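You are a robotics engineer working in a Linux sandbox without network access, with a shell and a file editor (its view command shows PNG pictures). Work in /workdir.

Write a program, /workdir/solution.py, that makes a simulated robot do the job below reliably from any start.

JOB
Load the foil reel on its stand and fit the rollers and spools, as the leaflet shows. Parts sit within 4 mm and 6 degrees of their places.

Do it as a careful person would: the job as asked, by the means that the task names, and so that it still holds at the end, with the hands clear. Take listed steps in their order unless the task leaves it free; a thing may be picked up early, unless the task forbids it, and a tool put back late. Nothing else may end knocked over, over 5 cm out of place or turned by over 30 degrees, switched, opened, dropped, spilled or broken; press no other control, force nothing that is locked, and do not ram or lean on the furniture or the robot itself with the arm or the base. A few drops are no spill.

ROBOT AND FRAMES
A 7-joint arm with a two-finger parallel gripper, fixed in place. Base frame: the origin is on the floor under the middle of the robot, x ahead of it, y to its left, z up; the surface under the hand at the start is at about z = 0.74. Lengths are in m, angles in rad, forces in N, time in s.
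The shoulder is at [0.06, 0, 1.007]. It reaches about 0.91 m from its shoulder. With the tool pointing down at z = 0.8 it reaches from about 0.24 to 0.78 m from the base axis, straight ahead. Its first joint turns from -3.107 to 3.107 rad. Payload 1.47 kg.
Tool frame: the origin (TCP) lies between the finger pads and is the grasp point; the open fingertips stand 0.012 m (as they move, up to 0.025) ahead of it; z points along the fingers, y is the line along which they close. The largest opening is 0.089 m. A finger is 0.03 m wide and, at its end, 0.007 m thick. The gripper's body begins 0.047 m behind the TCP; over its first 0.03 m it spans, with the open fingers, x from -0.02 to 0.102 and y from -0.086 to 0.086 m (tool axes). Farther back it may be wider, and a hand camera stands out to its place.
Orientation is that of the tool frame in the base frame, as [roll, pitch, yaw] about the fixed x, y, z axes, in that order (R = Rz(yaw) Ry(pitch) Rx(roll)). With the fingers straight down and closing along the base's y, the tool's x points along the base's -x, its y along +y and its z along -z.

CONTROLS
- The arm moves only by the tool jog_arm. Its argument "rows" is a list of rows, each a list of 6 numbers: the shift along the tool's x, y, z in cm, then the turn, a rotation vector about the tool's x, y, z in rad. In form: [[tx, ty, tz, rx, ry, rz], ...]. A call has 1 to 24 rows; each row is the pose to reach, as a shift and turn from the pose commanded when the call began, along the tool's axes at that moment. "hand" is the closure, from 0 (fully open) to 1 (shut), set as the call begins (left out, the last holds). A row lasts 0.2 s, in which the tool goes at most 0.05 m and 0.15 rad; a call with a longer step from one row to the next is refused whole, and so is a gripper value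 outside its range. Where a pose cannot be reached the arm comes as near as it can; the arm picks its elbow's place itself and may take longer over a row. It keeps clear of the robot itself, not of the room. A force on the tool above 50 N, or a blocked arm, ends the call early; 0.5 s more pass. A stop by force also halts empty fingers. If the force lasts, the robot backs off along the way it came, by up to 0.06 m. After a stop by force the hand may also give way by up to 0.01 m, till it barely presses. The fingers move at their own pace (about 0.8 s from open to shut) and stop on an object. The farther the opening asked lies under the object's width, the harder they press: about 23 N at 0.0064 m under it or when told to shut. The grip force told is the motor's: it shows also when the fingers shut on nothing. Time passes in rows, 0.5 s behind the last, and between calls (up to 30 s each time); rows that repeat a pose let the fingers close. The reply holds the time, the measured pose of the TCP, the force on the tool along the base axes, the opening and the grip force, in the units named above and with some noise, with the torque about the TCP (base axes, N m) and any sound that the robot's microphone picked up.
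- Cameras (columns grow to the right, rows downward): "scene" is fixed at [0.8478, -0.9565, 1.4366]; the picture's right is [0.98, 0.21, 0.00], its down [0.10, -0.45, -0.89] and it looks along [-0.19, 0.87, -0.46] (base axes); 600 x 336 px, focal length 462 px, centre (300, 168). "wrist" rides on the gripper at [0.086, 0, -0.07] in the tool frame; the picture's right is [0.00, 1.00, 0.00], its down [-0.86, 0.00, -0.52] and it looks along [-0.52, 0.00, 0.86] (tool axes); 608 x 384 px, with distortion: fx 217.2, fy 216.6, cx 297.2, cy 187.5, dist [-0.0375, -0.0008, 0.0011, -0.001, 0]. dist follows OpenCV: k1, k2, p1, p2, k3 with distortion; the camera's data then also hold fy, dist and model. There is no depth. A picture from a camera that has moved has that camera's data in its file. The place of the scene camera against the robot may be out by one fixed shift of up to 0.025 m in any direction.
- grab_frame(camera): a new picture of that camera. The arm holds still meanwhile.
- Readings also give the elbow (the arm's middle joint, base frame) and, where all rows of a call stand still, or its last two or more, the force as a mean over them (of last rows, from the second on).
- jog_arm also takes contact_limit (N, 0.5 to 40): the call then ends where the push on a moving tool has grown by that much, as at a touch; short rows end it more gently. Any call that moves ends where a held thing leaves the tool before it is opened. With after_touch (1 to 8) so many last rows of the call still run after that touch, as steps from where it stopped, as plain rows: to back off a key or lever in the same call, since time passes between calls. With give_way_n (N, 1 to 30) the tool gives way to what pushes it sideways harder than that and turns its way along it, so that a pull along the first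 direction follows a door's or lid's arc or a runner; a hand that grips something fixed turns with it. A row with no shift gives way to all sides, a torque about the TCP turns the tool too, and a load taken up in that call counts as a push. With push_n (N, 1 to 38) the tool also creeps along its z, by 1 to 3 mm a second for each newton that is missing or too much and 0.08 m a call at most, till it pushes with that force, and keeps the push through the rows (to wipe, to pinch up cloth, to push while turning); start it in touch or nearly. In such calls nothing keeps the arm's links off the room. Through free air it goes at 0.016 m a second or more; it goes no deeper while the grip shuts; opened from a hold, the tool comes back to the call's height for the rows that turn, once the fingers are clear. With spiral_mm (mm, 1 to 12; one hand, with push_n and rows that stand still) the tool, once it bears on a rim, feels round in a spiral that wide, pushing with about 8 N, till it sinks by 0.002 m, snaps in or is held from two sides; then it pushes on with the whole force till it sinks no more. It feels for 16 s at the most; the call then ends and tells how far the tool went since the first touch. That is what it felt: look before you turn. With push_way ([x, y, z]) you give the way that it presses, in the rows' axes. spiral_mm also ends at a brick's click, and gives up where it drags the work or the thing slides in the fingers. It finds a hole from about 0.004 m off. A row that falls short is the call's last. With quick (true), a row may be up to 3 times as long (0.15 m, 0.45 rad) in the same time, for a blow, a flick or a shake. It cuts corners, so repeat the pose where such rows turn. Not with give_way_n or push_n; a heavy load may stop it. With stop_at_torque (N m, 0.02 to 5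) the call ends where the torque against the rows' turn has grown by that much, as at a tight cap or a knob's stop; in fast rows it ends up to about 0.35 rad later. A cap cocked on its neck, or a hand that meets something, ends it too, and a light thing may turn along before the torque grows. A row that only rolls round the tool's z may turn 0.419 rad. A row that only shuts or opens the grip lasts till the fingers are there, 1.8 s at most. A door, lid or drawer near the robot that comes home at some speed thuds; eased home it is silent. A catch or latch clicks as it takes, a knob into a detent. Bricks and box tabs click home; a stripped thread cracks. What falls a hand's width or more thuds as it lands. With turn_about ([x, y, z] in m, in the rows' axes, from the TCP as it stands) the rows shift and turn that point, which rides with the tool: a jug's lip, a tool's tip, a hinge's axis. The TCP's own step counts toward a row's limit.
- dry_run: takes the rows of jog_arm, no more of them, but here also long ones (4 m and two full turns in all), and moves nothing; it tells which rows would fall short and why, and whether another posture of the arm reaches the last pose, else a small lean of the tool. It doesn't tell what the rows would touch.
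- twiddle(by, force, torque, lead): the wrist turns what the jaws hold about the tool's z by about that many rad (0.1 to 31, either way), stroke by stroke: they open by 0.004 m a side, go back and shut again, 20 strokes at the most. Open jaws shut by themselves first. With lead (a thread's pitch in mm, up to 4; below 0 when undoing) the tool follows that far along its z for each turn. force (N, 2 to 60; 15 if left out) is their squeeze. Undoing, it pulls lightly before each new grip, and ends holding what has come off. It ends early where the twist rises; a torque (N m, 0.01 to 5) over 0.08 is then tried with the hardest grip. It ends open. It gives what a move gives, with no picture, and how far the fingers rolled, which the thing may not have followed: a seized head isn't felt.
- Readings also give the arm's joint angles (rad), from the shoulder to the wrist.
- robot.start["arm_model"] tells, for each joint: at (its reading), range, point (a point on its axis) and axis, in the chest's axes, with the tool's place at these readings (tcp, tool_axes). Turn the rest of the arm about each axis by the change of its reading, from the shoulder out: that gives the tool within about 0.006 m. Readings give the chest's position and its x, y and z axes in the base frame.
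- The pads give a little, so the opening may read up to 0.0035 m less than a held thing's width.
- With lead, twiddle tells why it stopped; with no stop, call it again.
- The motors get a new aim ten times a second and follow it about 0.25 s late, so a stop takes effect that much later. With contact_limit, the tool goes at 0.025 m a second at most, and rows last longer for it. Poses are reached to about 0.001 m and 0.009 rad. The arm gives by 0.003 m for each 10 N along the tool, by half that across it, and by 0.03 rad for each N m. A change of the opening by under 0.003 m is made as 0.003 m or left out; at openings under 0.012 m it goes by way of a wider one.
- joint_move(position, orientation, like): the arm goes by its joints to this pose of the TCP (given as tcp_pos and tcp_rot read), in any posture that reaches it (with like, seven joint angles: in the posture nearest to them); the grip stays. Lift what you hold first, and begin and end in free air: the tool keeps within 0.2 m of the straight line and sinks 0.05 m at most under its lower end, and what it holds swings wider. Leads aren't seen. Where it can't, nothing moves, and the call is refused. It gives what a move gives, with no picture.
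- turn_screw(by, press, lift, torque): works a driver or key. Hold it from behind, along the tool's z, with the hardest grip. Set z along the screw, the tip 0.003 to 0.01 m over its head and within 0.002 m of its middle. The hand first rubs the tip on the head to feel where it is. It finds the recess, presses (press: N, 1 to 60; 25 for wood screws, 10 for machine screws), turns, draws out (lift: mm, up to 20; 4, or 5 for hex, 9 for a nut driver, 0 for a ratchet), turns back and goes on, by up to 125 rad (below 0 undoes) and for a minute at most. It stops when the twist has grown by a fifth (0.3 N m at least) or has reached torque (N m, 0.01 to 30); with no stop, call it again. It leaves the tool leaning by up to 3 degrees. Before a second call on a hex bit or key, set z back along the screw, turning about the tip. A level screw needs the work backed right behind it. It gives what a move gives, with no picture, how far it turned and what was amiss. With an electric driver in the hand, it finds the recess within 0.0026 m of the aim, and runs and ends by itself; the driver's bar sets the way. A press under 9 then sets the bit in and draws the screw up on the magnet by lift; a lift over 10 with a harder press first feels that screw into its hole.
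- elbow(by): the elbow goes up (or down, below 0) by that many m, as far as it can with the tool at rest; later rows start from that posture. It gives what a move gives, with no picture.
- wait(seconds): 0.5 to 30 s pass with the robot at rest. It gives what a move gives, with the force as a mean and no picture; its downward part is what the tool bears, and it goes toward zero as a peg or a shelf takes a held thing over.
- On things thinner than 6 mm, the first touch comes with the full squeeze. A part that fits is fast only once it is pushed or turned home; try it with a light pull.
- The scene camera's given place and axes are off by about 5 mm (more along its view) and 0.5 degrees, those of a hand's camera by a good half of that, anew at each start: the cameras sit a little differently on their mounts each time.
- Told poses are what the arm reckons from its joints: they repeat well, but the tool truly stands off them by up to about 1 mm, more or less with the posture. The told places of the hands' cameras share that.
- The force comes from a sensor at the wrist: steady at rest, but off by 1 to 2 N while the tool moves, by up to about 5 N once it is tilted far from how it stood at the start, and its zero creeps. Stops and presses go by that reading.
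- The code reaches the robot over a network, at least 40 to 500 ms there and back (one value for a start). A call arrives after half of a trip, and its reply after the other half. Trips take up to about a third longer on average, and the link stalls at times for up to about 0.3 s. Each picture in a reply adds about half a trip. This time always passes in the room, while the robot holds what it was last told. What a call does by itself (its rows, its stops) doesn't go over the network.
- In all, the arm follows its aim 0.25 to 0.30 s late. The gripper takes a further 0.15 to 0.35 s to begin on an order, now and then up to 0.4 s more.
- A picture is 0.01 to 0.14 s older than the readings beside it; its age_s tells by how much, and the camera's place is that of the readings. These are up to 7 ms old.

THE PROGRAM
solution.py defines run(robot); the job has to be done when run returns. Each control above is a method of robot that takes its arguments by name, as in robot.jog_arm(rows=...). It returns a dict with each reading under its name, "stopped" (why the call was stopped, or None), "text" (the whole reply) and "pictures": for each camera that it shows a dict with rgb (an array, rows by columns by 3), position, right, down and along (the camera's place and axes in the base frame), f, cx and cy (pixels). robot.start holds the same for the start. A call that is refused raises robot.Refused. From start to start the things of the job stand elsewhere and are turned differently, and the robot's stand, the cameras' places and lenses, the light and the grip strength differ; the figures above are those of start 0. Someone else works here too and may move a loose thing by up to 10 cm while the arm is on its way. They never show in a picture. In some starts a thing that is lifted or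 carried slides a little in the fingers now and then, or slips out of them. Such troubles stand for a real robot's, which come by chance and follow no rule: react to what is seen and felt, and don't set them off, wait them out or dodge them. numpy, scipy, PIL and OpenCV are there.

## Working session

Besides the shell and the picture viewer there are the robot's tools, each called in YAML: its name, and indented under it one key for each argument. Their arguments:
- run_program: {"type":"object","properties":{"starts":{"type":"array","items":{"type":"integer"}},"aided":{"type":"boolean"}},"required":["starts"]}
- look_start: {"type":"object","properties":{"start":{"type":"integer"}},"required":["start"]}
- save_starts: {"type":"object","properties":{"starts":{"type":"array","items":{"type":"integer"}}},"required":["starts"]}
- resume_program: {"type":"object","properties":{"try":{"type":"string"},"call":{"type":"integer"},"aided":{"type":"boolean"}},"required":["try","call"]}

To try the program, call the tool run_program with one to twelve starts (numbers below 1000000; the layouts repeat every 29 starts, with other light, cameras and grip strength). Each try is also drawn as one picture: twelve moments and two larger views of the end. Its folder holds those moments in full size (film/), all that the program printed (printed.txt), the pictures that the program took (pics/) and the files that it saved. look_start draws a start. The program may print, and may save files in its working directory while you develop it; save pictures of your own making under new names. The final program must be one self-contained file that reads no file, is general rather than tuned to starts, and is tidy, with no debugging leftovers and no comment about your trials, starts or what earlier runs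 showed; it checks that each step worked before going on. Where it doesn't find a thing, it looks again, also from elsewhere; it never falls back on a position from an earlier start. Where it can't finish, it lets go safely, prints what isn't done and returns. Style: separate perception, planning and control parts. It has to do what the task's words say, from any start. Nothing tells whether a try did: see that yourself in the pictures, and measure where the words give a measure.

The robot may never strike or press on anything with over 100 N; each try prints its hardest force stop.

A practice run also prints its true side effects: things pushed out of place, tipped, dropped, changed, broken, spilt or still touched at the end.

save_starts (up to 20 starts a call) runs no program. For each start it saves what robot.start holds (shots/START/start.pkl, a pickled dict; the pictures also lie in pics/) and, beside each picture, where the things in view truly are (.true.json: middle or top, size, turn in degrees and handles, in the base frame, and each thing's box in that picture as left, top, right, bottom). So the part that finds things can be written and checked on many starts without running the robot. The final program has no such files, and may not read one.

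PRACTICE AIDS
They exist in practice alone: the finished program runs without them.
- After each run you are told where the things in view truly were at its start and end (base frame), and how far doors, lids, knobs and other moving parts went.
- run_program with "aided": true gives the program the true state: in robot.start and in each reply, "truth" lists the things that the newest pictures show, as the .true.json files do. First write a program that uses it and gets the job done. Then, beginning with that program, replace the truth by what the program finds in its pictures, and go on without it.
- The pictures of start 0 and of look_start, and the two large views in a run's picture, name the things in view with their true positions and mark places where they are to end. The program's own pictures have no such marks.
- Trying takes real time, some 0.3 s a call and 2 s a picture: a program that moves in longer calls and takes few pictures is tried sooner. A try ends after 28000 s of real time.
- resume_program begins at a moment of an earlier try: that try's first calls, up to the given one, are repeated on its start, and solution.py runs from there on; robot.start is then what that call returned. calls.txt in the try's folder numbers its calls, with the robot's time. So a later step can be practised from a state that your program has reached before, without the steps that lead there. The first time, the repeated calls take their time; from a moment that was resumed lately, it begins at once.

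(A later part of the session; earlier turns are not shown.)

```bash
cd /workdir; ls; wc -l src/*.py dev.py; cat build.sh; cat src/a_geometry.py src/b_models.py
```

```text
__pycache__
build.sh
cal.pkl
crop.py
dev.py
dims.pkl
ex1.py
ex2.py
ex3.py
ex4.py
ex_lib.py
lp.py
meas.py
meas2.py
meas3.py
mkstate.py
mont.py
pics
resume.txt
runs
shots
show.py
solution.py
src
src_v1
start0
t1.py
t2.py
tab.py
tboard.py
tcal.py
tcol.py
tdbg.py
tik.py
tplan.py
tre.py
treel.py
tscene.py
v
  229 src/a_geometry.py
  216 src/b_models.py
  450 src/c_perception.py
  499 src/d_planning.py
   65 src/e_control.py
  364 src/f_job.py
   78 dev.py
 1901 total
#!/bin/bash
cd /workdir; cat src/[a-f]_*.py > solution.py; for f in "$@"; do cat $f >> solution.py; done; python -m py_compile solution.py && wc -l solution.py
"""Loads the foil reel on its stand and fits the rollers and spools.

Lengths are in mm and poses are 4 x 4 matrices, except where the robot is called.
The board frame has x along the shaft (towards its free end), y from the spool
posts towards the shaft and z up; its origin lies under the middle of the board.
"""
import contextlib
import functools
import itertools

import cv2
import numpy as np
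from scipy import ndimage
from scipy.spatial.transform import Rotation

# =============================================================================
# Geometry
# =============================================================================

X, Y, Z = np.eye(3)
rad = np.radians


def unit(v):
    v = np.asarray(v, float)
    return v / np.maximum(np.linalg.norm(v, axis=-1, keepdims=True), 1e-12)


def pose(rotation=None, position=(0, 0, 0)):
    T = np.eye(4)
    if rotation is not None:
        T[:3, :3] = rotation
    T[:3, 3] = position
    return T


def shift(*offset):
    return pose(None, np.ravel(offset))


def turn(vector):
    return pose(cv2.Rodrigues(np.asarray(vector, float))[0])


def turn_vector(T):
    return Rotation.from_matrix(T[:3, :3]).as_rotvec()


def invert(T):
    return pose(T[:3, :3].T, -T[:3, :3].T @ T[:3, 3])


def apply(T, points):
    return np.asarray(points, float) @ T[:3, :3].T + T[:3, 3]


def nudge(six):
    """The pose made of a shift (first three) and a rotation vector (last three)."""
    return shift(six[:3]) @ turn(six[3:])


def frame(position, z, x=None):
    """A pose with the given z axis whose x axis is as near to x as can be."""
    z = unit(z)
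    if x is None or abs(unit(x) @ z) > 0.999:
        x = np.eye(3)[np.argmin(np.abs(z))]
    y = unit(np.cross(z, x))
    return pose(np.column_stack([np.cross(y, z), y, z]), position)


def angle_between(a, b):
    return float(np.arccos(np.clip(unit(a) @ unit(b), -1, 1)))


def between(A, B, share):
    T = A @ turn(share * turn_vector(invert(A) @ B))
    T[:3, 3] = A[:3, 3] + share * (B[:3, 3] - A[:3, 3])
    return T


def tool_pose(reading):
    return pose(Rotation.from_euler("xyz", reading["tcp_rot"]).as_matrix(), 1000 * np.array(reading["tcp_pos"]))


def segment_samples(a, b, spacing):
    count = max(1, int(round(np.linalg.norm(b - a) / spacing)))
    share = (np.arange(count)[:, None] + 0.5) / count
    return a + share * (b - a), np.tile(unit(b - a), (count, 1))


class Lathe:
    """A solid of revolution about its z axis, from a list of (z, radius)."""

    def __init__(self, profile, bore=0.0, at=None):
        self.profile = np.array(profile, float)
        self.bore = bore
        self.at = np.eye(4) if at is None else at
        self.back = invert(self.at)
        self.bands = [(z0, r0, z1, r1) for (z0, r0), (z1, r1)
                      in zip(self.profile, self.profile[1:]) if z1 > z0]
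        low, high = self.profile[[0, -1], 0]
        self.middle = apply(self.at, [0, 0, (low + high) / 2])
        radius = self.profile[:, 1].max()
        self.reach = np.hypot((high - low) / 2, radius)
        self.corners = apply(self.at, list(itertools.product((-radius, radius), (-radius, radius), (low, high))))

    def edges(self, eye, spacing):
        """Points and tangents along the rims and along the outline seen from eye."""
        eye = apply(self.back, eye)
        rims = list(self.profile)
        if self.bore:
            rims += [(self.profile[0, 0], self.bore), (self.profile[-1, 0], self.bore)]
        pieces = []
        for z, r in rims:
            a = np.linspace(0, 2 * np.pi, max(12, int(2 * np.pi * r / spacing)), endpoint=False)
            ring = np.column_stack([np.cos(a), np.sin(a), 0 * a])
            pieces.append((r * ring + z * Z, np.cross(Z, ring)))
        for z0, r0, z1, r1 in self.bands:
            cosine = (r0 + (r1 - r0) * (eye[2] - z0) / (z1 - z0)) / max(np.hypot(*eye[:2]), 1e-6)
            if abs(cosine) < 1 and z1 - z0 > 2:
                for a in np.arctan2(eye[1], eye[0]) + np.arccos(cosine) * np.array([-1, 1]):
                    out = np.array([np.cos(a), np.sin(a), 0])
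                    pieces.append(segment_samples(r0 * out + z0 * Z, r1 * out + z1 * Z, spacing))
        points, tangents = (np.vstack(part) for part in zip(*pieces))
        return apply(self.at, points), tangents @ self.at[:3, :3].T

    def hides(self, eye, points, skin=0.2):
        start = apply(self.back, points)
        way = apply(self.back, eye) - start
        rise = np.where(np.abs(way[:, 2]) < 1e-9, 1e-9, way[:, 2])
        hidden = np.zeros(len(start), bool)
        for z0, r0, z1, r1 in self.bands:
            slope = (r1 - r0) / (z1 - z0)
            t0, t1 = (z0 + skin / 4 - start[:, 2]) / rise, (z1 - skin / 4 - start[:, 2]) / rise
            enter, leave = np.maximum(np.minimum(t0, t1), 0), np.minimum(np.maximum(t0, t1), 1)
            r, dr = r0 - skin + slope * (start[:, 2] - z0), slope * rise
            a = way[:, 0] ** 2 + way[:, 1] ** 2 - dr ** 2
            b = start[:, 0] * way[:, 0] + start[:, 1] * way[:, 1] - r * dr
            c = start[:, 0] ** 2 + start[:, 1] ** 2 - r ** 2
            for t in (enter, leave, np.clip(-b / np.maximum(a, 1e-9), enter, leave)):
                hidden |= (enter < leave) & (a * t * t + 2 * b * t + c < 0)
        return hidden

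    def distance(self, points):
        local = apply(self.back, points)
        z, rho = local[..., 2], np.hypot(local[..., 0], local[..., 1])
        nearest = np.inf
        for z0, r0, z1, r1 in self.bands:
            across = rho - np.interp(z, [z0, z1], [r0, r1])
            if self.bore:
                across = np.maximum(across, self.bore - rho)
            along = np.maximum(z0 - z, z - z1)
            outside = np.hypot(np.maximum(across, 0), np.maximum(along, 0))
            nearest = np.minimum(nearest, outside + np.minimum(np.maximum(across, along), 0))
        return nearest

    def hulls(self):
        """Sets of points whose convex hulls make up the solid."""
        ring = np.array([(np.cos(a), np.sin(a), 0) for a in np.arange(16) * np.pi / 8])
        return [apply(self.at, np.vstack([r0 * ring + z0 * Z, r1 * ring + z1 * Z])) for z0, r0, z1, r1 in self.bands]

    def surface(self, spacing):
        outline = np.vstack([[self.profile[0, 0], self.bore], self.profile, [self.profile[-1, 0], self.bore]])
        points = []
        for a, b in zip(outline, outline[1:]):
            for z, r in np.linspace(a, b, int(np.linalg.norm(b - a) / spacing) + 1, endpoint=False):
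                angles = np.linspace(0, 2 * np.pi, max(6, int(2 * np.pi * r / spacing)), endpoint=False)
                points.append(np.column_stack([r * np.cos(angles), r * np.sin(angles), z + 0 * angles]))
        return apply(self.at, np.vstack(points))


class Prism:
    """A convex polygon in its xy plane, drawn out from z = low to z = high."""

    def __init__(self, polygon, low, high, at=None):
        self.polygon = np.array(polygon, float)
        self.low, self.high = low, high
        self.at = np.eye(4) if at is None else at
        self.back = invert(self.at)
        sides = np.roll(self.polygon, -1, 0) - self.polygon
        normals = unit(sides[:, ::-1] * [1, -1])
        normals *= np.sign(np.sum(normals * (self.polygon - self.polygon.mean(0)), 1))[:, None]
        self.normals = np.vstack([np.column_stack([normals, np.zeros(len(normals))]), -Z, Z])
        self.offsets = np.r_[np.sum(normals * self.polygon, 1), -low, high]
        self.floor, self.roof = (np.column_stack([self.polygon, np.full(len(normals), z)]) for z in (low, high))
        self.corners = apply(self.at, np.vstack([self.floor, self.roof]))
        self.middle = self.corners.mean(0)
        self.reach = np.linalg.norm(self.corners - self.middle, axis=1).max()

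    def edges(self, eye, spacing):
        ends = list(zip(self.roof, np.roll(self.roof, -1, 0)))
        if self.high > self.low:
            ends += list(zip(self.floor, np.roll(self.floor, -1, 0))) + list(zip(self.floor, self.roof))
        points, tangents = (np.vstack(part) for part in zip(*(segment_samples(a, b, spacing) for a, b in ends)))
        return apply(self.at, points), tangents @ self.at[:3, :3].T

    def hides(self, eye, points, skin=0.2):
        start = apply(self.back, points)
        gap = self.offsets - skin - start @ self.normals.T
        rate = (apply(self.back, eye) - start) @ self.normals.T
        t = gap / np.where(np.abs(rate) < 1e-9, 1e-9, rate)
        enter = np.where(rate < -1e-9, t, 0).max(1)
        leave = np.where(rate < -1e-9, 1, t).min(1)
        return np.maximum(enter, 0) < np.minimum(leave, 1)

    def distance(self, points):
        gaps = apply(self.back, points) @ self.normals.T - self.offsets
        across, along = gaps[..., :-2].max(-1), gaps[..., -2:].max(-1)
        return np.hypot(np.maximum(across, 0), np.maximum(along, 0)) + np.minimum(np.maximum(across, along), 0)

    def hulls(self):
        return [self.corners]

    def surface(self, spacing):
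        def steps(a, b):
            return np.linspace(a, b, int(np.ceil(np.linalg.norm(np.subtract(b, a)) / spacing)) + 1)
        rim = np.vstack([steps(a, b)[:-1] for a, b in zip(self.polygon, np.roll(self.polygon, -1, 0))])
        low, high = self.polygon.min(0), self.polygon.max(0)
        grid = np.array(list(itertools.product(steps(low[0], high[0]), steps(low[1], high[1]))))
        grid = grid[(grid @ self.normals[:-2, :2].T - self.offsets[:-2]).max(1) < -spacing / 3]
        layers = [(rim, z) for z in steps(self.low, self.high)] + [(grid, self.low), (grid, self.high)]
        return apply(self.at, np.vstack([np.column_stack([flat, np.full(len(flat), z)]) for flat, z in layers]))


def box(x0, x1, y0, y1, z0, z1):
    return Prism([(x0, y0), (x1, y0), (x1, y1), (x0, y1)], z0, z1)


ALONG_X = frame([0, 0, 0], X, Y)  # turns a solid's z into x, and its xy plane into the yz plane


# =============================================================================
# Models of the stand, the parts and the hand
# =============================================================================

TABLE_Z, PLATE_Z = -12.0, 12.0
BOARD_LEVEL = 740 - TABLE_Z  # the board's rough height over the floor
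SEARCH_MIDDLE, SEARCH_HALF = np.array([20.0, 10.0]), np.array([580.0, 240.0])
BOARD_HALF = np.array([440.0, 175.0])
SHAFT_Y, SHAFT_Z, SHAFT_ROOT, SHAFT_TIP = 80.3, 95.0, -115.3, 80.4
PIN_HOLE = np.array([64.5, SHAFT_Y, SHAFT_Z + 6.8])
FEED_X, FEED_HALF = -31.5, 58.6
FORK_Y, FORK_Z = (-9.8, -54.9), 35.6
POST_Y, POST_TOP = -95.0, 46.0


def on_shaft(x, facing=1):
    return frame([x, SHAFT_Y, SHAFT_Z], facing * X, Z)


def stand_solids():
    plate = Prism([(-123, -111.7), (83, -111.7), (94.6, -100.2), (94.6, 120.6), (83, 132.1),
                   (-123, 132.1), (-134.6, 120.6), (-134.6, -100.2)], 0, PLATE_Z)
    flank = [(47.6, PLATE_Z), (31.9, 114.4), (15.1, 128.7)]
    upright = Prism([(SHAFT_Y + y, z) for y, z in flank] + [(SHAFT_Y - y, z) for y, z in flank[::-1]],
                    -128.6, -115.8, ALONG_X)
    solids = [plate, upright, box(FEED_X - 35.1, FEED_X + 35.1, -105, -87, PLATE_Z, PLATE_Z),
              Lathe([(SHAFT_ROOT, 10), (58.7, 10)], at=on_shaft(0)),
              box(58.7, 70.3, SHAFT_Y - 6.8, SHAFT_Y + 6.8, SHAFT_Z - 6.8, SHAFT_Z + 6.8),
              Lathe([(0, 2.9)], at=shift(PIN_HOLE)),
              Lathe([(70.3, 10), (76.2, 10), (SHAFT_TIP, 5.8)], at=on_shaft(0))]
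    tooth = [(4.4, FORK_Z), (11.9, FORK_Z), (11.9, 51.7), (7, 51.7), (4.4, 47.8)]
    for x in (FEED_X - FEED_HALF, FEED_X + FEED_HALF):
        solids.append(box(x - 2.8, x + 2.8, -71.8, 7, PLATE_Z, FORK_Z))
        solids.append(Lathe([(PLATE_Z, 3.9), (POST_TOP - 1.1, 3.9), (POST_TOP, 2.8)], at=shift(x, POST_Y, 0)))
        for fork, side in itertools.product(FORK_Y, (-1, 1)):
            solids.append(Prism([(fork + side * y, z) for y, z in tooth], x - 2.8, x + 2.8, ALONG_X))
    return solids


def holder_solids():
    """The pin's block and the spools' pegs on the board."""
    return [box(160.2, 180, -109.8, -90, 0, 25.8), Lathe([(0, 3)], at=shift(170.1, -99.9, 25.8)),
            Lathe([(0, 3.5), (12.8, 3.5)], at=shift(330.3, 60.3, 0)),
            Lathe([(0, 3.5), (12.8, 3.5)], at=shift(390.3, 60.3, 0))]


def cradle_solids():
    """Rough outlines of the wooden chocks that the larger parts wait in."""
    return [box(-198, -174, -116, -88, 0, 14), box(-190, -182, -127, -77, 0, 8),
            box(-345, -315, -70, -39, 0, 4), box(-345, -315, -135, -104, 0, 4), box(246, 264, -120, -80, 0, 6),
            box(-241, -187, 48, 92, 0, 18), box(-232, -222, 30, 110, 0, 12),
            box(322, 376, -107, -63, 0, 18), box(357, 367, -125, -45, 0, 12), box(-393, -297, 22, 113, 0, 12)]


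STAND, HOLDERS, CRADLES = stand_solids(), holder_solids(), cradle_solids()
BOARD = box(-BOARD_HALF[0], BOARD_HALF[0], -BOARD_HALF[1], BOARD_HALF[1], TABLE_Z, 0)
BOARD_RIM = box(-BOARD_HALF[0], BOARD_HALF[0], -BOARD_HALF[1], BOARD_HALF[1], -1.2, -1.2)
TABLE = box(-1500, 1500, -1200, 900, -200, TABLE_Z)
KEEP_OUT = [Prism([(180, TABLE_Z), (365, 265), (700, 265), (700, TABLE_Z)], -800, 700, ALONG_X),
            box(-1000, -470, -60, 700, TABLE_Z, 45)]  # the leaflet behind the board, the tray beside it


class Kind:
    """A sort of part: its shape, where it may be gripped, and how it comes to rest.

    sections are (from z, to z, radius) of the stretches that the pads may hold;
    rests are (tilt of the part's z from upright, height of its middle), those to set it down in first;
    balance is the z of its centre of mass; tinted is the profile of its coloured portion, if that is not all of it.
    """

    def __init__(self, name, profile, bore, sections, rests, reversible, balance=0.0, tinted=None):
        self.name, self.profile, self.bore = name, profile, bore
        self.sections, self.rests, self.reversible, self.balance = sections, rests, reversible, balance
        self.body, self.tinted = Lathe(profile, bore), Lathe(tinted or profile, bore)
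        self.radius = self.body.profile[:, 1].max()
        self.half_length = self.body.profile[-1, 0]
        self.cloud = self.body.surface(max(3.0, self.radius / 6))
        self.skin = self.tinted.surface(max(2.0, self.radius / 12))
        if reversible and tinted:
            self.skin = np.vstack([self.skin, self.skin * [1, 1, -1]])

    def solid(self, at):
        return Lathe(self.profile, self.bore, at)


def mirrored(half):
    return [(-z, r) for z, r in half[::-1]] + half


CORK = Kind("cork brake disc", mirrored([(3.1, 30), (4, 29.2)]), 10.3, [(-3.2, 3.2, 30)],
            [(90, 30), (0, 4)], True)
CONE = Kind("core cone", [(-36.5, 18), (-14.5, 18), (-14.5, 54), (-9.5, 54), (-9.5, 37.3), (25.6, 37.3), (36.5, 30.9)],
            11.4, [(-9.5, 25.6, 37.3), (-36.5, -14.5, 18)], [(180, 36.5), (0, 36.5), (116, 44.4), (31, 40.5), (90, 54)],
            False, 5.0)
REEL = Kind("foil reel", mirrored([(48, 60)]), 38, [], [(0, 48), (90, 60)], True, tinted=[(47.9, 60), (48, 60)])
COLLAR = Kind("brass collar", mirrored([(7.1, 19), (8, 18.2)]), 10.2, [(-7.2, 7.2, 19)], [(90, 19), (0, 8)], True)
PIN_HEAD = [(-27, 7), (-24.6, 9), (-12.1, 9)]
PIN = Kind("lock pin", PIN_HEAD + [(-12.1, 3.9), (3.2, 3.9), (3.2, 2.2), (26.9, 2.2)], 0,
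           [(-25, -12.5, 9)], [(90, 9), (99, 7), (0, 27)], False, -12.0, PIN_HEAD)
ROLLER = Kind("guide roller", mirrored([(53.4, 11), (53.4, 4), (65.6, 4)]), 0, [(-53, 53, 11)], [(90, 11)], True)
SPOOL = Kind("edge spool", mirrored([(12.8, 9.7), (12.8, 12.9), (15, 12.9)]), 4.5, [(-15, 15, 12.9)],
             [(0, 15), (90, 12.9)], True)


class Part:
    """One part of the job: its seat, the straight run that leads there, and what is known of it.

    A part whose seat leaves the fingers little room is let go short of it, for the next one to press home.
    """

    def __init__(self, kind, seat, way, run, cradle=None, short=0.0):
        self.kind, self.seat, self.way, self.run, self.short = kind, seat, way, run, short
        self.goal = shift(-short * way) @ seat
        self.lead_in = [shift(-run * way)]  # the corners of the path to the goal, as moves away from it
        self.threaded = abs(way @ X) > 0.5
        self.cradle = cradle  # where the board has a cradle for it: the first place to look
        self.pose = None      # as last seen; None while it is in the hand or not yet found
        self.lost_at = None   # where it went missing

    def solid(self):
        return self.kind.solid(self.pose)

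    def lose(self, at):
        self.pose, self.lost_at = None, at[:3, 3] * [1, 1, 0]

    def errors(self, at):
        """How far a pose lies before the seat and beside the way to it, and by how many degrees it leans."""
        offset = self.seat[:3, 3] - at[:3, 3]
        lean = np.degrees(angle_between(at[:3, 2], self.seat[:3, 2]))
        return (offset @ self.way, np.linalg.norm(np.cross(offset, self.way)),
                min(lean, 180 - lean) if self.kind.reversible else lean)

    @property
    def seated(self):
        if self.pose is None:
            return False
        before, beside, lean = self.errors(self.pose)
        return np.hypot(before, beside) < 3.2 + self.short and lean < 5.5 and (self.kind is not COLLAR or before < 1.4)

    @property
    def engaged(self):
        """Whether it sits somewhere on its way to the seat."""
        before, beside, lean = self.errors(self.pose)
        return -5 < before < self.run - 10 and beside < 5 and lean < 10 and self.kind is not ROLLER


def job_parts():
    """The parts in the leaflet's order."""
    def threaded(kind, x, cradle, facing=1, short=0.0):
        run = SHAFT_TIP + 10 + kind.half_length - x - short
        return Part(kind, on_shaft(x, facing), -X, run, frame(cradle, facing * X, Z), short)

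    parts = [threaded(CORK, -111.3, (-186.2, -101.8, 30), short=1.8), threaded(CONE, -70.8, (-215.5, 70.2, 54)),
             threaded(REEL, -32.3, (-344.6, 66.8, 60), short=2.2), threaded(CONE, 6.2, (350.6, -85, 54), -1),
             threaded(COLLAR, 50.7, (255.1, -99.7, 19)), Part(PIN, frame(PIN_HOLE + 3.2 * Z, -Z, X), -Z, 33)]
    reel, mouth = parts[2], shift(parts[2].goal[:3, 3] - REEL.half_length * X)
    reel.run = 58  # its wide core takes the shaft at a slant, which spares the arm's reach
    reel.lead_in = [shift(reel.run * X), shift(186, -8, 0) @ mouth @ turn(-rad(18) * Z) @ invert(mouth)]
    for fork, cradle in zip(FORK_Y, (-54.2, -119.3)):
        parts.append(Part(ROLLER, frame([FEED_X, fork, FORK_Z + 4], X, Z), -Z, 26, frame([-330.3, cradle, 11], X, Z)))
    for side in (-1, 1):
        parts.append(Part(SPOOL, shift(FEED_X + side * FEED_HALF, POST_Y, PLATE_Z + 15), -Z, 41))
    return parts


MAX_OPENING, PAD_HALF, PAD_LENGTH, LINK = 89.0, 15.0, 37.0, 55.0


def link_angle(opening):
    return np.arcsin((opening / 2 - 9) / LINK)


def tip_ahead(opening):
    """How far the fingertips stand ahead of the TCP."""
    return LINK * np.cos(link_angle(opening)) - 30


def hull_of_discs(centres, radius):
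    angles = np.arange(8) * np.pi / 4
    ring = radius * np.column_stack([np.cos(angles), np.sin(angles)])
    return cv2.convexHull((np.array(centres)[:, None] + ring).reshape(-1, 2).astype(np.float32))[:, 0]


def finger_solids(opening):
    """The pad, its backing and the links of both fingers, in the tool frame."""
    tip = np.array([opening / 2, tip_ahead(opening)])
    swing = link_angle(opening) + rad(22)

    def finger(*corners):
        return tip + np.array(corners) * [1, -1]

    knuckle = [(35, -91), np.array([35, -91]) + 49.6 * np.array([np.sin(swing), np.cos(swing)]), finger((26, 61))[0]]
    pieces = [(finger((0, 0), (7, 0), (7, 39), (0, 39)), PAD_HALF),
              (finger((7, 7), (14.5, 7), (14.5, 42), (7, 42)), 9),
              (finger((4, 40), (15, 39), (33, 56), (33, 66), (22, 69), (4, 52)), 13),
              (hull_of_discs([(20, -76), finger((11, 46))[0]], 6.5), 14), (hull_of_discs(knuckle, 7.5), 7)]
    return [Prism(polygon * [side, 1], -half, half, ALONG_X) for polygon, half in pieces for side in (-1, 1)]


ACROSS_Y = frame([0, 0, 0], -Y, X)  # turns a solid's xy plane into the xz plane
HOUSING = Prism([(-20, -47), (22, -47), (25, -77), (38, -150), (-38, -150), (-23, -77)], -52, 52, ACROSS_Y)
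FITTINGS = [box(-57, -25, -22, 22, -122, -78),
            Prism([(30, -126), (30, -112), (74, -75), (97, -61), (112, -85), (89, -100)], -15, 15, ACROSS_Y)]


@functools.lru_cache(maxsize=None)
def _hand_cloud(opening):
    fingers = [solid.surface(3.5 if k < 4 else 6) for k, solid in enumerate(finger_solids(opening))]
    return np.vstack(fingers + [solid.surface(11) for solid in [HOUSING] + FITTINGS])


def hand_cloud(opening):
    """Points on the hand's surface, in the tool frame."""
    return _hand_cloud(int(round(opening)))
```

```bash
cd /workdir; cat src/c_perception.py
```

```text
# =============================================================================
# Perception
# =============================================================================

GAMMA = 1.7
BOARD_TINT = np.array([0.07, -0.25, 4.85])

# Tints are (log red/green, log blue/green, log green) less those of the board: (usual value, spread).
TINTS = {"board": ((0, 0, 0), (0.08, 0.08, 0.6)), "stand": ((-0.44, 0.29, -0.5), (0.13, 0.13, 0.9)),
         CORK: ((0.33, -0.42, -0.5), (0.08, 0.16, 0.7)), CONE: ((0.95, 0.0, -0.8), (0.25, 0.3, 1.2)),
         REEL: ((0.28, -0.78, -0.6), (0.08, 0.17, 0.7)), COLLAR: ((0.2, -1.15, -0.5), (0.15, 0.35, 1.0)),
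         PIN: ((0.14, -1.1, -0.1), (0.12, 0.35, 0.5)), ROLLER: ((-0.09, 0.2, -1.1), (0.13, 0.12, 0.45)),
         SPOOL: ((-0.04, 0.12, 0.2), (0.07, 0.05, 0.35))}


class View:
    """A picture with its camera; for the wrist camera also the hand that shows in it."""

    def __init__(self, picture, tool=None, opening=MAX_OPENING):
        rgb = picture["rgb"].astype(np.float32)
        self.light = cv2.GaussianBlur((rgb / 255) ** GAMMA, (0, 0), 0.6)
        self.tint = np.log(cv2.GaussianBlur(rgb, (0, 0), 0.8) + 2) @ np.float32([[1, 0, 0], [-1, -1, 1], [0, 1, 0]])
        self.size = np.array(rgb.shape[1::-1])
        left, _, right = np.linalg.svd(np.column_stack([picture["right"], picture["down"], picture["along"]]))
        self.told = pose(left @ right, 1000 * np.array(picture["position"]))
        self.focal = np.array([picture["f"], picture.get("fy", picture["f"])])
        self.centre = np.array([picture["cx"], picture["cy"]]) - 0.5
        self.lens = np.array(picture.get("dist", np.zeros(5)), float)
        self.told_tool = tool
        self.hand = [] if tool is None else finger_solids(opening) + [HOUSING]
        self.camera, self.tool, self.board = self.told, tool, np.eye(4)

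    def place(self, board, mount):
        """Takes the board to stand at this pose, and the camera to sit off its told place by mount."""
        self.board = board
        self.camera = invert(board) @ self.told @ mount
        self.tool = None if self.told_tool is None else invert(board) @ self.told_tool

    @property
    def eye(self):
        return self.camera[:3, 3]

    def project(self, points):
        local = (points - self.eye) @ self.camera[:3, :3]
        x, y = (local[..., k] / np.maximum(local[..., 2], 0.5) for k in (0, 1))
        k1, k2, p1, p2, k3 = self.lens
        r2 = np.minimum(x * x + y * y, 6)
        gain = 1 + r2 * (k1 + r2 * (k2 + r2 * k3))
        xy = np.clip(x * y, -3, 3)
        bent = np.stack([x * gain + 2 * p1 * xy + p2 * (r2 + 2 * np.minimum(x * x, 6)),
                         y * gain + 2 * p2 * xy + p1 * (r2 + 2 * np.minimum(y * y, 6))], -1)
        return np.clip(bent * self.focal + self.centre, -3000, 3000)

    def inside(self, pixels, margin=4):
        return np.all((pixels > margin) & (pixels < self.size - 1 - margin), -1)

    def ground(self, pixels, height):
        """Where the pixels' rays meet the level plane at that height."""
        flat = cv2.undistortPoints(((np.reshape(pixels, (-1, 1, 2)) - self.centre) / self.focal), np.eye(3), self.lens)
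        rays = np.column_stack([flat[:, 0], np.ones(len(flat))]) @ self.camera[:3, :3].T
        return self.eye + rays * (height - self.eye[2]) / np.minimum(rays[:, 2:], -1e-3)

    def shows(self, points, hiders, hand_margin=1.5):
        """Which of the points lie in the picture with neither a hider nor the hand in front."""
        clear = self.inside(self.project(points))
        if not clear.any():
            return clear
        middle = points[clear].mean(0)
        span, way = np.linalg.norm(points[clear] - middle, axis=1).max(), middle - self.eye
        for solid in hiders:
            nearest = self.eye + way * np.clip((solid.middle - self.eye) @ way / (way @ way), 0, 1)
            if np.linalg.norm(solid.middle - nearest) < solid.reach + span:
                clear[clear] = ~solid.hides(self.eye, points[clear])
        for solid in self.hand:
            back = invert(self.tool)
            clear[clear] = ~solid.hides(apply(back, self.eye), apply(back, points[clear]), -hand_margin)
        return clear

    def outline(self, solids, hiders, hand_margin=1.5):
        """Points and tangents on the visible edges of the solids, a few pixels apart."""
        pieces = [solid.edges(self.eye, max(np.linalg.norm(solid.middle - self.eye) / 90, solid.reach / 40))
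                  for solid in solids]
        points, tangents = (np.vstack(column) for column in zip(*pieces))
        clear = np.abs(np.sum(tangents * unit(points - self.eye), 1)) < 0.97
        clear[clear] = self.shows(points[clear], hiders, hand_margin)
        return points[clear], tangents[clear]

    def scan(self, points, tangents, reach):
        """For each edge point: how far its image moves across the edge per mm of shift,
        and how steeply the picture changes at every half pixel across the edge, out to the reach."""
        pixels = self.project(points)
        slopes = np.stack([self.project(points + 0.01 * axis) - pixels for axis in np.eye(3)], -1) / 0.01
        along = unit(np.einsum("nij,nj->ni", slopes, tangents))
        across = along[:, ::-1] * [1, -1]
        lines = (pixels[:, None] + np.arange(-reach - 1, reach + 1.01, 0.5)[:, None] * across[:, None]).astype(np.float32)
        profile = sum(cv2.remap(self.light, lines + side * along[:, None].astype(np.float32), None, cv2.INTER_CUBIC,
                                borderMode=cv2.BORDER_REPLICATE) for side in (-1, 0, 1)) / 3
        level = np.maximum(profile.mean(1, keepdims=True), 1e-3)
        rise = np.linalg.norm((profile[:, 2:] - profile[:, :-2]) * 255 / GAMMA * level ** (1 / GAMMA - 1), axis=2)
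        return np.einsum("ni,nij->nj", across, slopes), rise

    def match(self, points, tangents, reach):
        """For each edge point: its slopes, by how many pixels the picture's edge lies off it, and how distinct that is."""
        if not len(points):
            return np.zeros((0, 3)), np.zeros(0), np.zeros(0)
        slopes, rise = self.scan(points, tangents, reach)
        steps = np.arange(-reach, reach + 0.01, 0.5)
        peaks = (rise[:, 1:-1] > rise[:, :-2]) & (rise[:, 1:-1] >= rise[:, 2:])
        appeal = peaks * np.minimum(rise[:, 1:-1], 25) * np.exp(-(steps / reach) ** 2)
        row, best = np.arange(len(points)), appeal.argmax(1)
        before, top, after = (rise[row, best + k] for k in range(3))
        offsets = steps[best] + np.clip(0.25 * (before - after) / np.minimum(before - 2 * top + after, -1e-6), -1, 1)
        return slopes, offsets, np.clip((top - 2) / 8, 0, 1) * (appeal.max(1) > 0) * self.inside(self.project(points), 2)

    def best_shift(self, points, tangents, shifts, reach):
        """Of the shifts, the one that puts most of the edge points on edges in the picture."""
        if not len(points):
            return np.zeros(3)
        slopes, rise = self.scan(points, tangents, reach)
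        ridge = np.clip(rise - ndimage.uniform_filter1d(rise, 13, axis=1), 0, 6)
        cells = np.clip(np.round(2 * (shifts @ slopes.T + reach) + 1), 0, rise.shape[1] - 1).astype(int)
        return shifts[ridge[np.arange(len(points)), cells].sum(1).argmax()]

    def agreement(self, points, tangents, slack=0.7):
        """The share of the edge points that the picture bears out."""
        _, offsets, distinct = self.match(points, tangents, max(2, round(2 * slack)))
        return float(np.sum(distinct * np.exp(-0.5 * (offsets / slack) ** 2)) / (len(points) + 3))

    def cover(self, solids, at=None, margin=0):
        """The pixels that the solids cover."""
        mask = np.zeros(self.size[::-1], np.uint8)
        for hull in (hull for solid in solids for hull in solid.hulls()):
            hull = hull if at is None else apply(at, hull)
            if np.all((hull - self.eye) @ self.camera[:3, 2] > 1):
                cv2.fillConvexPoly(mask, cv2.convexHull(np.round(8 * self.project(hull)).astype(np.int32)), 1, shift=3)
        return cv2.dilate(mask, np.ones((2 * margin + 1,) * 2, np.uint8)) > 0

    def likeness(self, name, white=BOARD_TINT):
        """How much each pixel has the named tint, from 0 to 1."""
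        usual, spread = TINTS[name]
        return np.exp(-0.5 * np.sum(((self.tint - white - usual) / spread) ** 2, -1)).astype(np.float32)


def twist_rows(points, slopes, pivot):
    """How the edges' images move when the points shift and turn along the pivot frame's axes."""
    return np.hstack([slopes @ pivot[:3, :3], np.cross(points - pivot[:3, 3], slopes) @ pivot[:3, :3]])


def robust_step(rows, offsets, weights, spreads, so_far, reach):
    """The step that best explains the offsets, with outliers played down and the total held to its spreads."""
    step, firmness = np.zeros(len(spreads)), 1 / np.square(spreads)
    for _ in range(5):
        trust = weights / (1 + ((offsets - rows @ step) / max(0.45, reach / 4)) ** 2) ** 2
        step = np.linalg.solve(rows.T @ (trust[:, None] * rows) + np.diag(firmness),
                               rows.T @ (trust * offsets) - firmness * so_far)
    return step


def spreads_of(shifts, degrees):
    return np.maximum(np.r_[np.broadcast_to(shifts, 3), rad(np.broadcast_to(degrees, 3))], 1e-6)


def fit_part(views, kind, guess, pivot, spreads, hiders, reaches=(5, 3, 2, 1.5), hand_margin=1.5):
    """The pose near the guess at which the part's edges fit the views, and how well they then agree."""
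    def outlines(at):
        solid = kind.solid(at)
        return [view.outline([solid], hiders + [solid], hand_margin) for view in views]

    moved, at = np.zeros(6), guess
    for reach in reaches:
        seen = outlines(at)
        matches = [view.match(*edges, reach) for view, edges in zip(views, seen)]
        slopes, offsets, distinct = (np.concatenate(column) for column in zip(*matches))
        rows = twist_rows(np.vstack([points for points, _ in seen]), slopes, pivot @ shift(moved[:3]))
        moved += robust_step(rows, offsets, distinct, spreads, moved, reach)
        at = pivot @ nudge(moved) @ invert(pivot) @ guess
    seen = outlines(at)
    counts = [len(points) + 1e-3 for points, _ in seen]
    return at, float(np.average([view.agreement(*edges) for view, edges in zip(views, seen)], weights=counts))


def level_pivot(at):
    """A frame in the middle of a resting part with z up and x along the part."""
    return frame(at[:3, 3], Z, at[:3, 2])


def support_height(point):
    return PLATE_Z if STAND[0].distance(point * [1, 1, 0] + Z) < 0 else 0.0 if BOARD.distance(point * [1, 1, 0] - Z) < 0 else TABLE_Z


def board_template():
    """Points that tell the board's pose by their tints: (tint, points, weight)."""
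    def grid(xs, ys, z):
        return np.array([(x, y, z) for x in xs for y in ys], float)

    rim = [grid((-150, 112), range(-100, 130, 30), 0), grid(range(-120, 90, 30), (-128, 150), 0)]
    cones = [apply(part.cradle, grid((-20, 0, 20), (-20, 0, 20), 0)) for part in job_parts() if part.kind is CONE]
    edges = [grid(range(-420, 440, 60), (-y, y), z) for y, z in ((160, 0), (195, TABLE_Z))]
    return [("stand", np.vstack([grid(range(-120, 90, 25), range(-100, 130, 25), PLATE_Z),
                                 grid([-122], (60, 80, 100), 70), grid([-122], (65, 95), 105)]), 2.0),
            ("stand", np.vstack(rim), -1.0), (CONE, np.vstack(cones), 0.7),
            (ROLLER, grid(range(-370, -280, 20), (-54, -119), 11), 0.3),
            ("board", edges[0], 0.7), ("board", edges[1], -0.7)]


def guess_boards(view):
    """Likely poses of the board in the base frame, from the tints in one view: (score, pose), best first."""
    view.place(np.eye(4), np.eye(4))
    template = board_template()
    free = ~view.cover(view.hand, view.tool, 2)
    maps = {name: cv2.GaussianBlur(np.sqrt(view.likeness(name)) * free, (0, 0), 1.5) for name, _, _ in template}

    def best_of(places, middle, shifts, turns):
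        poses = np.array([shift(middle + (dx, dy, 0)) @ turn(rad(yaw) * Z) @ places
                          for dx in shifts for dy in shifts for yaw in turns])
        scores = 0
        for name, points, weight in template:
            pixels = view.project(points @ poses[:, :3, :3].transpose(0, 2, 1) + poses[:, None, :3, 3])
            u, v = np.moveaxis(np.clip(np.round(pixels), 0, view.size - 1).astype(int), -1, 0)
            scores = scores + weight * np.mean((maps[name][v, u] - 0.3) * view.inside(pixels, 0) * free[v, u], 1)
        return scores.max(), poses[scores.argmax()]

    count, _, stats, centres = cv2.connectedComponentsWithStats((maps["stand"] > 0.55).astype(np.uint8))
    guesses = []
    for blob in sorted(range(1, count), key=lambda k: -stats[k, cv2.CC_STAT_AREA])[:3]:
        middle = view.ground(centres[blob], BOARD_LEVEL + 30)[0] - 30 * Z
        score, board = best_of(np.eye(4), middle, range(-75, 76, 25), range(0, 360, 8))
        for size in (8, 3):
            score, board = best_of(pose(board[:3, :3]), board[:3, 3], size * np.arange(-3, 4), size / 5 * np.arange(-3, 4))
        guesses.append((score, board))
    return sorted(guesses, key=lambda guess: -guess[0])


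class Scene:
    """What is known of the board, the camera's mount and the parts, and how views add to it."""

    SURE, PLAIN = 0.42, 0.7  # the agreement from which a fit is believed, and from which no other is sought

    def __init__(self):
        self.board, self.mount = np.eye(4), np.eye(4)
        self.white = BOARD_TINT
        self.parts = job_parts()
        self.refuted = []  # spots where a close look did not show what was expected

    def solids(self, without=None):
        known = [part.solid() for part in self.parts if part.pose is not None and part is not without]
        return STAND + HOLDERS + CRADLES + known

    def align(self, views, board_spreads, mount_spreads, stages, held=(), astray=0):
        """Fits the stand's edges in the views: by the board's pose, the mount and an error of each view.

        Each stage gives the reach of the search for edges in pixels, and the spread of a view's error in mm;
        astray is how many mm the stand may at first show off its place.
        """
        moved = np.zeros((len(views) + 2, 6))
        board, mount = self.board, self.mount

        def outline(k):
            self.board, self.mount = board @ nudge(moved[0]), mount @ nudge(moved[1])
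            camera = views[k].told @ self.mount
            views[k].place(camera @ nudge(-moved[k + 2]) @ invert(camera) @ self.board, self.mount)
            hiders = self.solids() + [kind.solid(views[k].tool @ hold) for kind, hold in held]
            return views[k].outline(STAND + HOLDERS + [BOARD_RIM], hiders)

        for k, view in enumerate(views if astray else ()):
            shifts = astray * np.array(list(itertools.product(*[np.linspace(-1, 1, count) for count in (29, 29, 5)])))
            edges, axes = outline(k), view.camera[:3, :3]
            moved[k + 2, :3] = -view.best_shift(*edges, shifts * [1, 1, 0.6] @ axes.T, 2 * astray) @ axes
        for reach, slack in stages:
            blocks = []
            for k, view in enumerate(views):
                points, tangents = outline(k)
                slopes, offsets, distinct = view.match(points, tangents, reach)
                rows = np.zeros((len(points),) + moved.shape)
                rows[:, 0] = twist_rows(points, slopes, np.eye(4))
                rows[:, 1] = rows[:, k + 2] = -twist_rows(points, slopes, view.camera)
                doubt = np.where(points[:, 2] < -1, 0.2, 1)  # the board's rim is bevelled
                blocks.append((rows.reshape(len(points), moved.size), offsets, distinct * doubt))
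            rows, offsets, weights = (np.concatenate(column) for column in zip(*blocks))
            spreads = np.concatenate([board_spreads, mount_spreads] + [spreads_of(slack, 0.1 + slack / 30)] * len(views))
            moved += robust_step(rows, offsets, weights, spreads, moved.ravel(), reach).reshape(-1, 6)
        return [view.agreement(*outline(k)) for k, view in enumerate(views)]

    def find_board(self, view):
        """Finds the board in a view from above; tells whether the stand's edges bear it out."""
        stages = [(reach, 0) for reach in (9, 7, 5, 4, 3, 2, 2)]
        for _, self.board in guess_boards(view):
            if self.align([view], spreads_of(20, (0.3, 0.3, 3)), spreads_of(0, 0), stages)[0] > 0.5:
                return True
        return False

    def calibrate(self, views):
        """Finds the camera's mount, the board's pose and the board's tint; tells whether the views agree on them."""
        stages = [(4, 4), (4, 3), (3, 2), (3, 1), (2, 0.5), (2, 0.5), (1.5, 0.5)]
        for astray in (20, 10, 10, 14):
            agreements = self.align(views, spreads_of(10, (0.15, 0.15, 2)), spreads_of(4, 0.5), stages, astray=astray)
            if astray < 20 and min(agreements) > 0.6:
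                break
        spots = np.array([(x, y, 0.1) for x in range(-420, 421, 20) for y in range(-160, 161, 20)])
        pixels = [np.round(view.project(spots[view.shows(spots, self.solids(), 6)])).astype(int) for view in views]
        self.white = np.median(np.vstack([view.tint[p[:, 1], p[:, 0]] for view, p in zip(views, pixels)]), 0)
        return np.mean(agreements) > 0.5

    def register(self, view, held=()):
        """Settles where a new view was taken from, as far as the stand shows in it."""
        self.align([view], spreads_of(0, 0), spreads_of(0, 0), [(3, 0.5), (2, 0.5), (1.5, 0.5)], held)
        return view

    def in_sight(self, part, at, view):
        """The share of the part's edges, of those that it does not hide itself, that the view would show."""
        solid = part.kind.solid(at)
        points, _ = solid.edges(view.eye, 3)
        return view.shows(points[~solid.hides(view.eye, points)], self.solids(part)).mean()

    def tinted(self, part, at, views):
        """How much of the part's tint the views show where they should; a half where they cannot tell."""
        usual, spread = TINTS[part.kind]
        points, hiders = apply(at, part.kind.skin), self.solids(part) + [part.kind.solid(at)]
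        matches = []
        for view in views:
            pixels = np.unique(np.round(view.project(points[view.shows(points, hiders)])).astype(int), axis=0)
            off = (view.tint[pixels[:, 1], pixels[:, 0]] - self.white - usual) / spread
            matches.extend(np.sum(off ** 2, 1) < 5)
        doubt = 60 if part.kind is REEL else 2
        return (np.sum(matches) + doubt / 2) / (len(matches) + doubt)

    def check(self, part, guess, views, spreads, least=SURE):
        """The part's pose near the guess if the views bear it out, else None."""
        views = [view for view in views if self.in_sight(part, guess, view) > 0.3]
        if views:
            at, agreement = fit_part(views, part.kind, guess, level_pivot(guess), spreads, self.solids(part))
            if agreement > least and self.tinted(part, at, views) > 0.2:
                return at
        return None

    def on_its_way(self, part, views):
        """The part's pose if the views show it anywhere on the run to its seat, else None."""
        found, most = None, self.PLAIN - 0.12
        for before in np.arange(0, part.run - 10, 5):
            guess = shift(-before * part.way) @ part.seat
            seen = [view for view in views if self.in_sight(part, guess, view) > 0.3]
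            if seen and self.tinted(part, guess, seen) > 0.25:
                at, agreement = fit_part(seen, part.kind, guess, level_pivot(guess), spreads_of(3, 4), self.solids(part))
                if agreement > most:
                    found, most = at, agreement
        return found

    def blobs(self, part, view):
        """Patches of the part's tint that no known thing accounts for, those of the likeliest size first."""
        mask = view.likeness(part.kind, self.white) > 0.2
        mask &= ~view.cover(view.hand, view.tool, 3) & ~view.cover(
            [solid for solid in self.solids(part) if solid.corners[:, 2].max() > PLATE_Z], margin=1)
        mask = cv2.morphologyEx(mask.astype(np.uint8), cv2.MORPH_OPEN, np.ones((2, 2), np.uint8))
        mask = cv2.morphologyEx(mask, cv2.MORPH_CLOSE, np.ones((5, 5), np.uint8))
        count, labels, stats, centres = cv2.connectedComponentsWithStats(mask)
        found = []
        for k in range(1, count):
            spot = view.ground(centres[k], part.kind.radius)[0]
            usual = (1.4 * part.kind.tinted.reach * view.focal[0] / np.linalg.norm(spot - view.eye)) ** 2
            size = stats[k, cv2.CC_STAT_AREA] / usual
            if 0.07 < size < 6 and np.all(np.abs(spot[:2] - SEARCH_MIDDLE) < SEARCH_HALF):
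                found.append((abs(np.log(size)), labels == k))
        return [blob for _, blob in sorted(found, key=lambda entry: entry[0])[:4]]

    def resting_guesses(self, part, view, blob):
        """Ways in which the part could lie to make that patch: (merit, pose), best first."""
        kind, guesses = part.kind, []
        rows, columns = np.nonzero(blob)
        blob = cv2.fillConvexPoly(blob.astype(np.uint8), cv2.convexHull(np.column_stack([columns, rows])), 1) > 0
        centre = np.argwhere(blob).mean(0)[::-1]
        for tilt, height in kind.rests:
            for yaw in rad(np.arange(0, 180 if kind.reversible and kind is not REEL else 360, 10)) if tilt % 180 else [0]:
                at = turn(yaw * Z) @ turn(rad(tilt) * Y)
                offset = at[:3, :3] @ kind.tinted.middle
                floor = support_height(view.ground(centre, height + offset[2])[0] - offset)
                at[:3, 3] = view.ground(centre, floor + height + offset[2])[0] - offset
                cover, solid = view.cover([kind.tinted], at), kind.solid(at)
                overlap = np.count_nonzero(cover & blob) / np.count_nonzero(cover | blob)
                points, tangents = solid.edges(view.eye, max(1.5, kind.radius / 8))
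                clear = ~solid.hides(view.eye, points)
                guesses.append((overlap + view.agreement(points[clear], tangents[clear], 1.5), at))
        return sorted(guesses, key=lambda guess: -guess[0])

    def search(self, part, views):
        """The part's pose, wherever it shows in the views; None if it does not."""
        best, most = None, self.SURE
        hiders, level = self.solids(part) + [BOARD], spreads_of((8, 8, 1), (2, 3, 10))
        reaches = (14, 10, 7, 5, 3, 2, 1.5) if part.kind is REEL else (6, 4, 3, 2, 1.5)
        for view in views:
            for blob in self.blobs(part, view):
                for _, guess in self.resting_guesses(part, view, blob)[:5]:
                    at, _ = fit_part([view], part.kind, guess, level_pivot(guess), level, hiders, reaches)
                    seen = [other for other in views if other is view or self.in_sight(part, at, other) > 0.4]
                    spreads = spreads_of((8, 8, 4), (2, 10, 10)) if len(seen) > 1 else level
                    at, agreement = fit_part(seen, part.kind, at, level_pivot(at), spreads, hiders, reaches)
                    merit = agreement + 0.03 * len(seen)
                    merit -= 0.15 * sum(np.linalg.norm(at[:3, 3] - spot) < 15 for spot in self.refuted)
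                    if merit > most and self.tinted(part, at, [view]) > (0.52 if part.kind is REEL else 0.3):
                        best, most = at, merit
                if most > self.PLAIN:
                    return best
        return best

    def update(self, views, but=None):
        """Notes which loose parts the views miss in their places, and seeks the missing ones."""
        loose = [part for part in self.parts if part is not but and not part.seated]
        for part in loose:
            good = [view for view in views if part.pose is not None and self.in_sight(part, part.pose, view) > 0.7
                    and np.linalg.norm(view.eye - part.pose[:3, 3]) < 200 + 3 * part.kind.body.reach]
            if good and self.check(part, part.pose, good, spreads_of(3, 3), 0.3) is None:
                part.lose(part.pose)
        for part in loose:
            if part.pose is None:
                part.pose = self.search(part, views)

    def fit_held(self, part, hold, view):
        """The part's pose in the hand, near the supposed one; None if the view does not bear it out.

        One view tells little about a small part's distance, so that is kept as supposed unless the part has plainly slid.
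        """
        guess, closing, reel = view.tool @ hold, view.tool[:3, 1], part.kind is REEL
        along = np.clip(apply(invert(hold), [0, 0, 10])[2], -part.kind.half_length, part.kind.half_length)
        grip = apply(view.tool, [0, 0, 15]) if reel else apply(guess, along * Z)
        across = np.cross(closing, guess[:3, 3] - view.eye)
        pivot = frame(grip, np.cross(across, closing), across)

        def fit(depth, slide=(0, 0, 0), lean=(0, 0, 0)):
            start = pivot @ shift(slide) @ turn(rad(lean)) @ invert(pivot) @ guess
            spreads = spreads_of((3, 1, depth), 4) if reel else spreads_of((3, 0.4, depth), (1, 4, 1))
            return fit_part([view], part.kind, start, pivot, spreads, self.solids(part), (6, 4, 3, 2, 1.5), 0)

        def best_of(slides, leans):
            return max((fit(3, slide, lean) for slide, lean in itertools.product(slides, leans)), key=lambda fit: fit[1])

        if reel:
            at, agreement = best_of([0 * X], itertools.product((-3, 0, 3), (-3, 0, 3), (0,)))
            if agreement < self.SURE + 0.15:
                at, agreement = best_of([0 * X, 6 * Z], itertools.product((-8, -3, 3, 8), range(-12, 13, 4), (-6, 0, 6)))
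            note("fit_held", loose=agreement)
            return invert(view.tool) @ at if agreement > self.SURE + 0.05 else None
        (kept, firm), (at, agreement) = fit(0.1), fit(3)
        if agreement < self.SURE + 0.12:
            at, agreement = best_of(itertools.product((-12, -6, 0, 6, 12), (0,), (-6, 0, 6)), np.outer(range(-24, 25, 12), Y))
        slide = np.abs(apply(invert(pivot) @ at @ invert(guess), grip))
        note("fit_held", firm=firm, loose=agreement, slide=apply(invert(pivot) @ at @ invert(guess), grip))
        if slide[0] < 2.5 and slide[2] < 4.5 and firm > max(self.SURE, agreement - 0.15):
            at = kept
        return invert(view.tool) @ at if agreement > self.SURE else None
```

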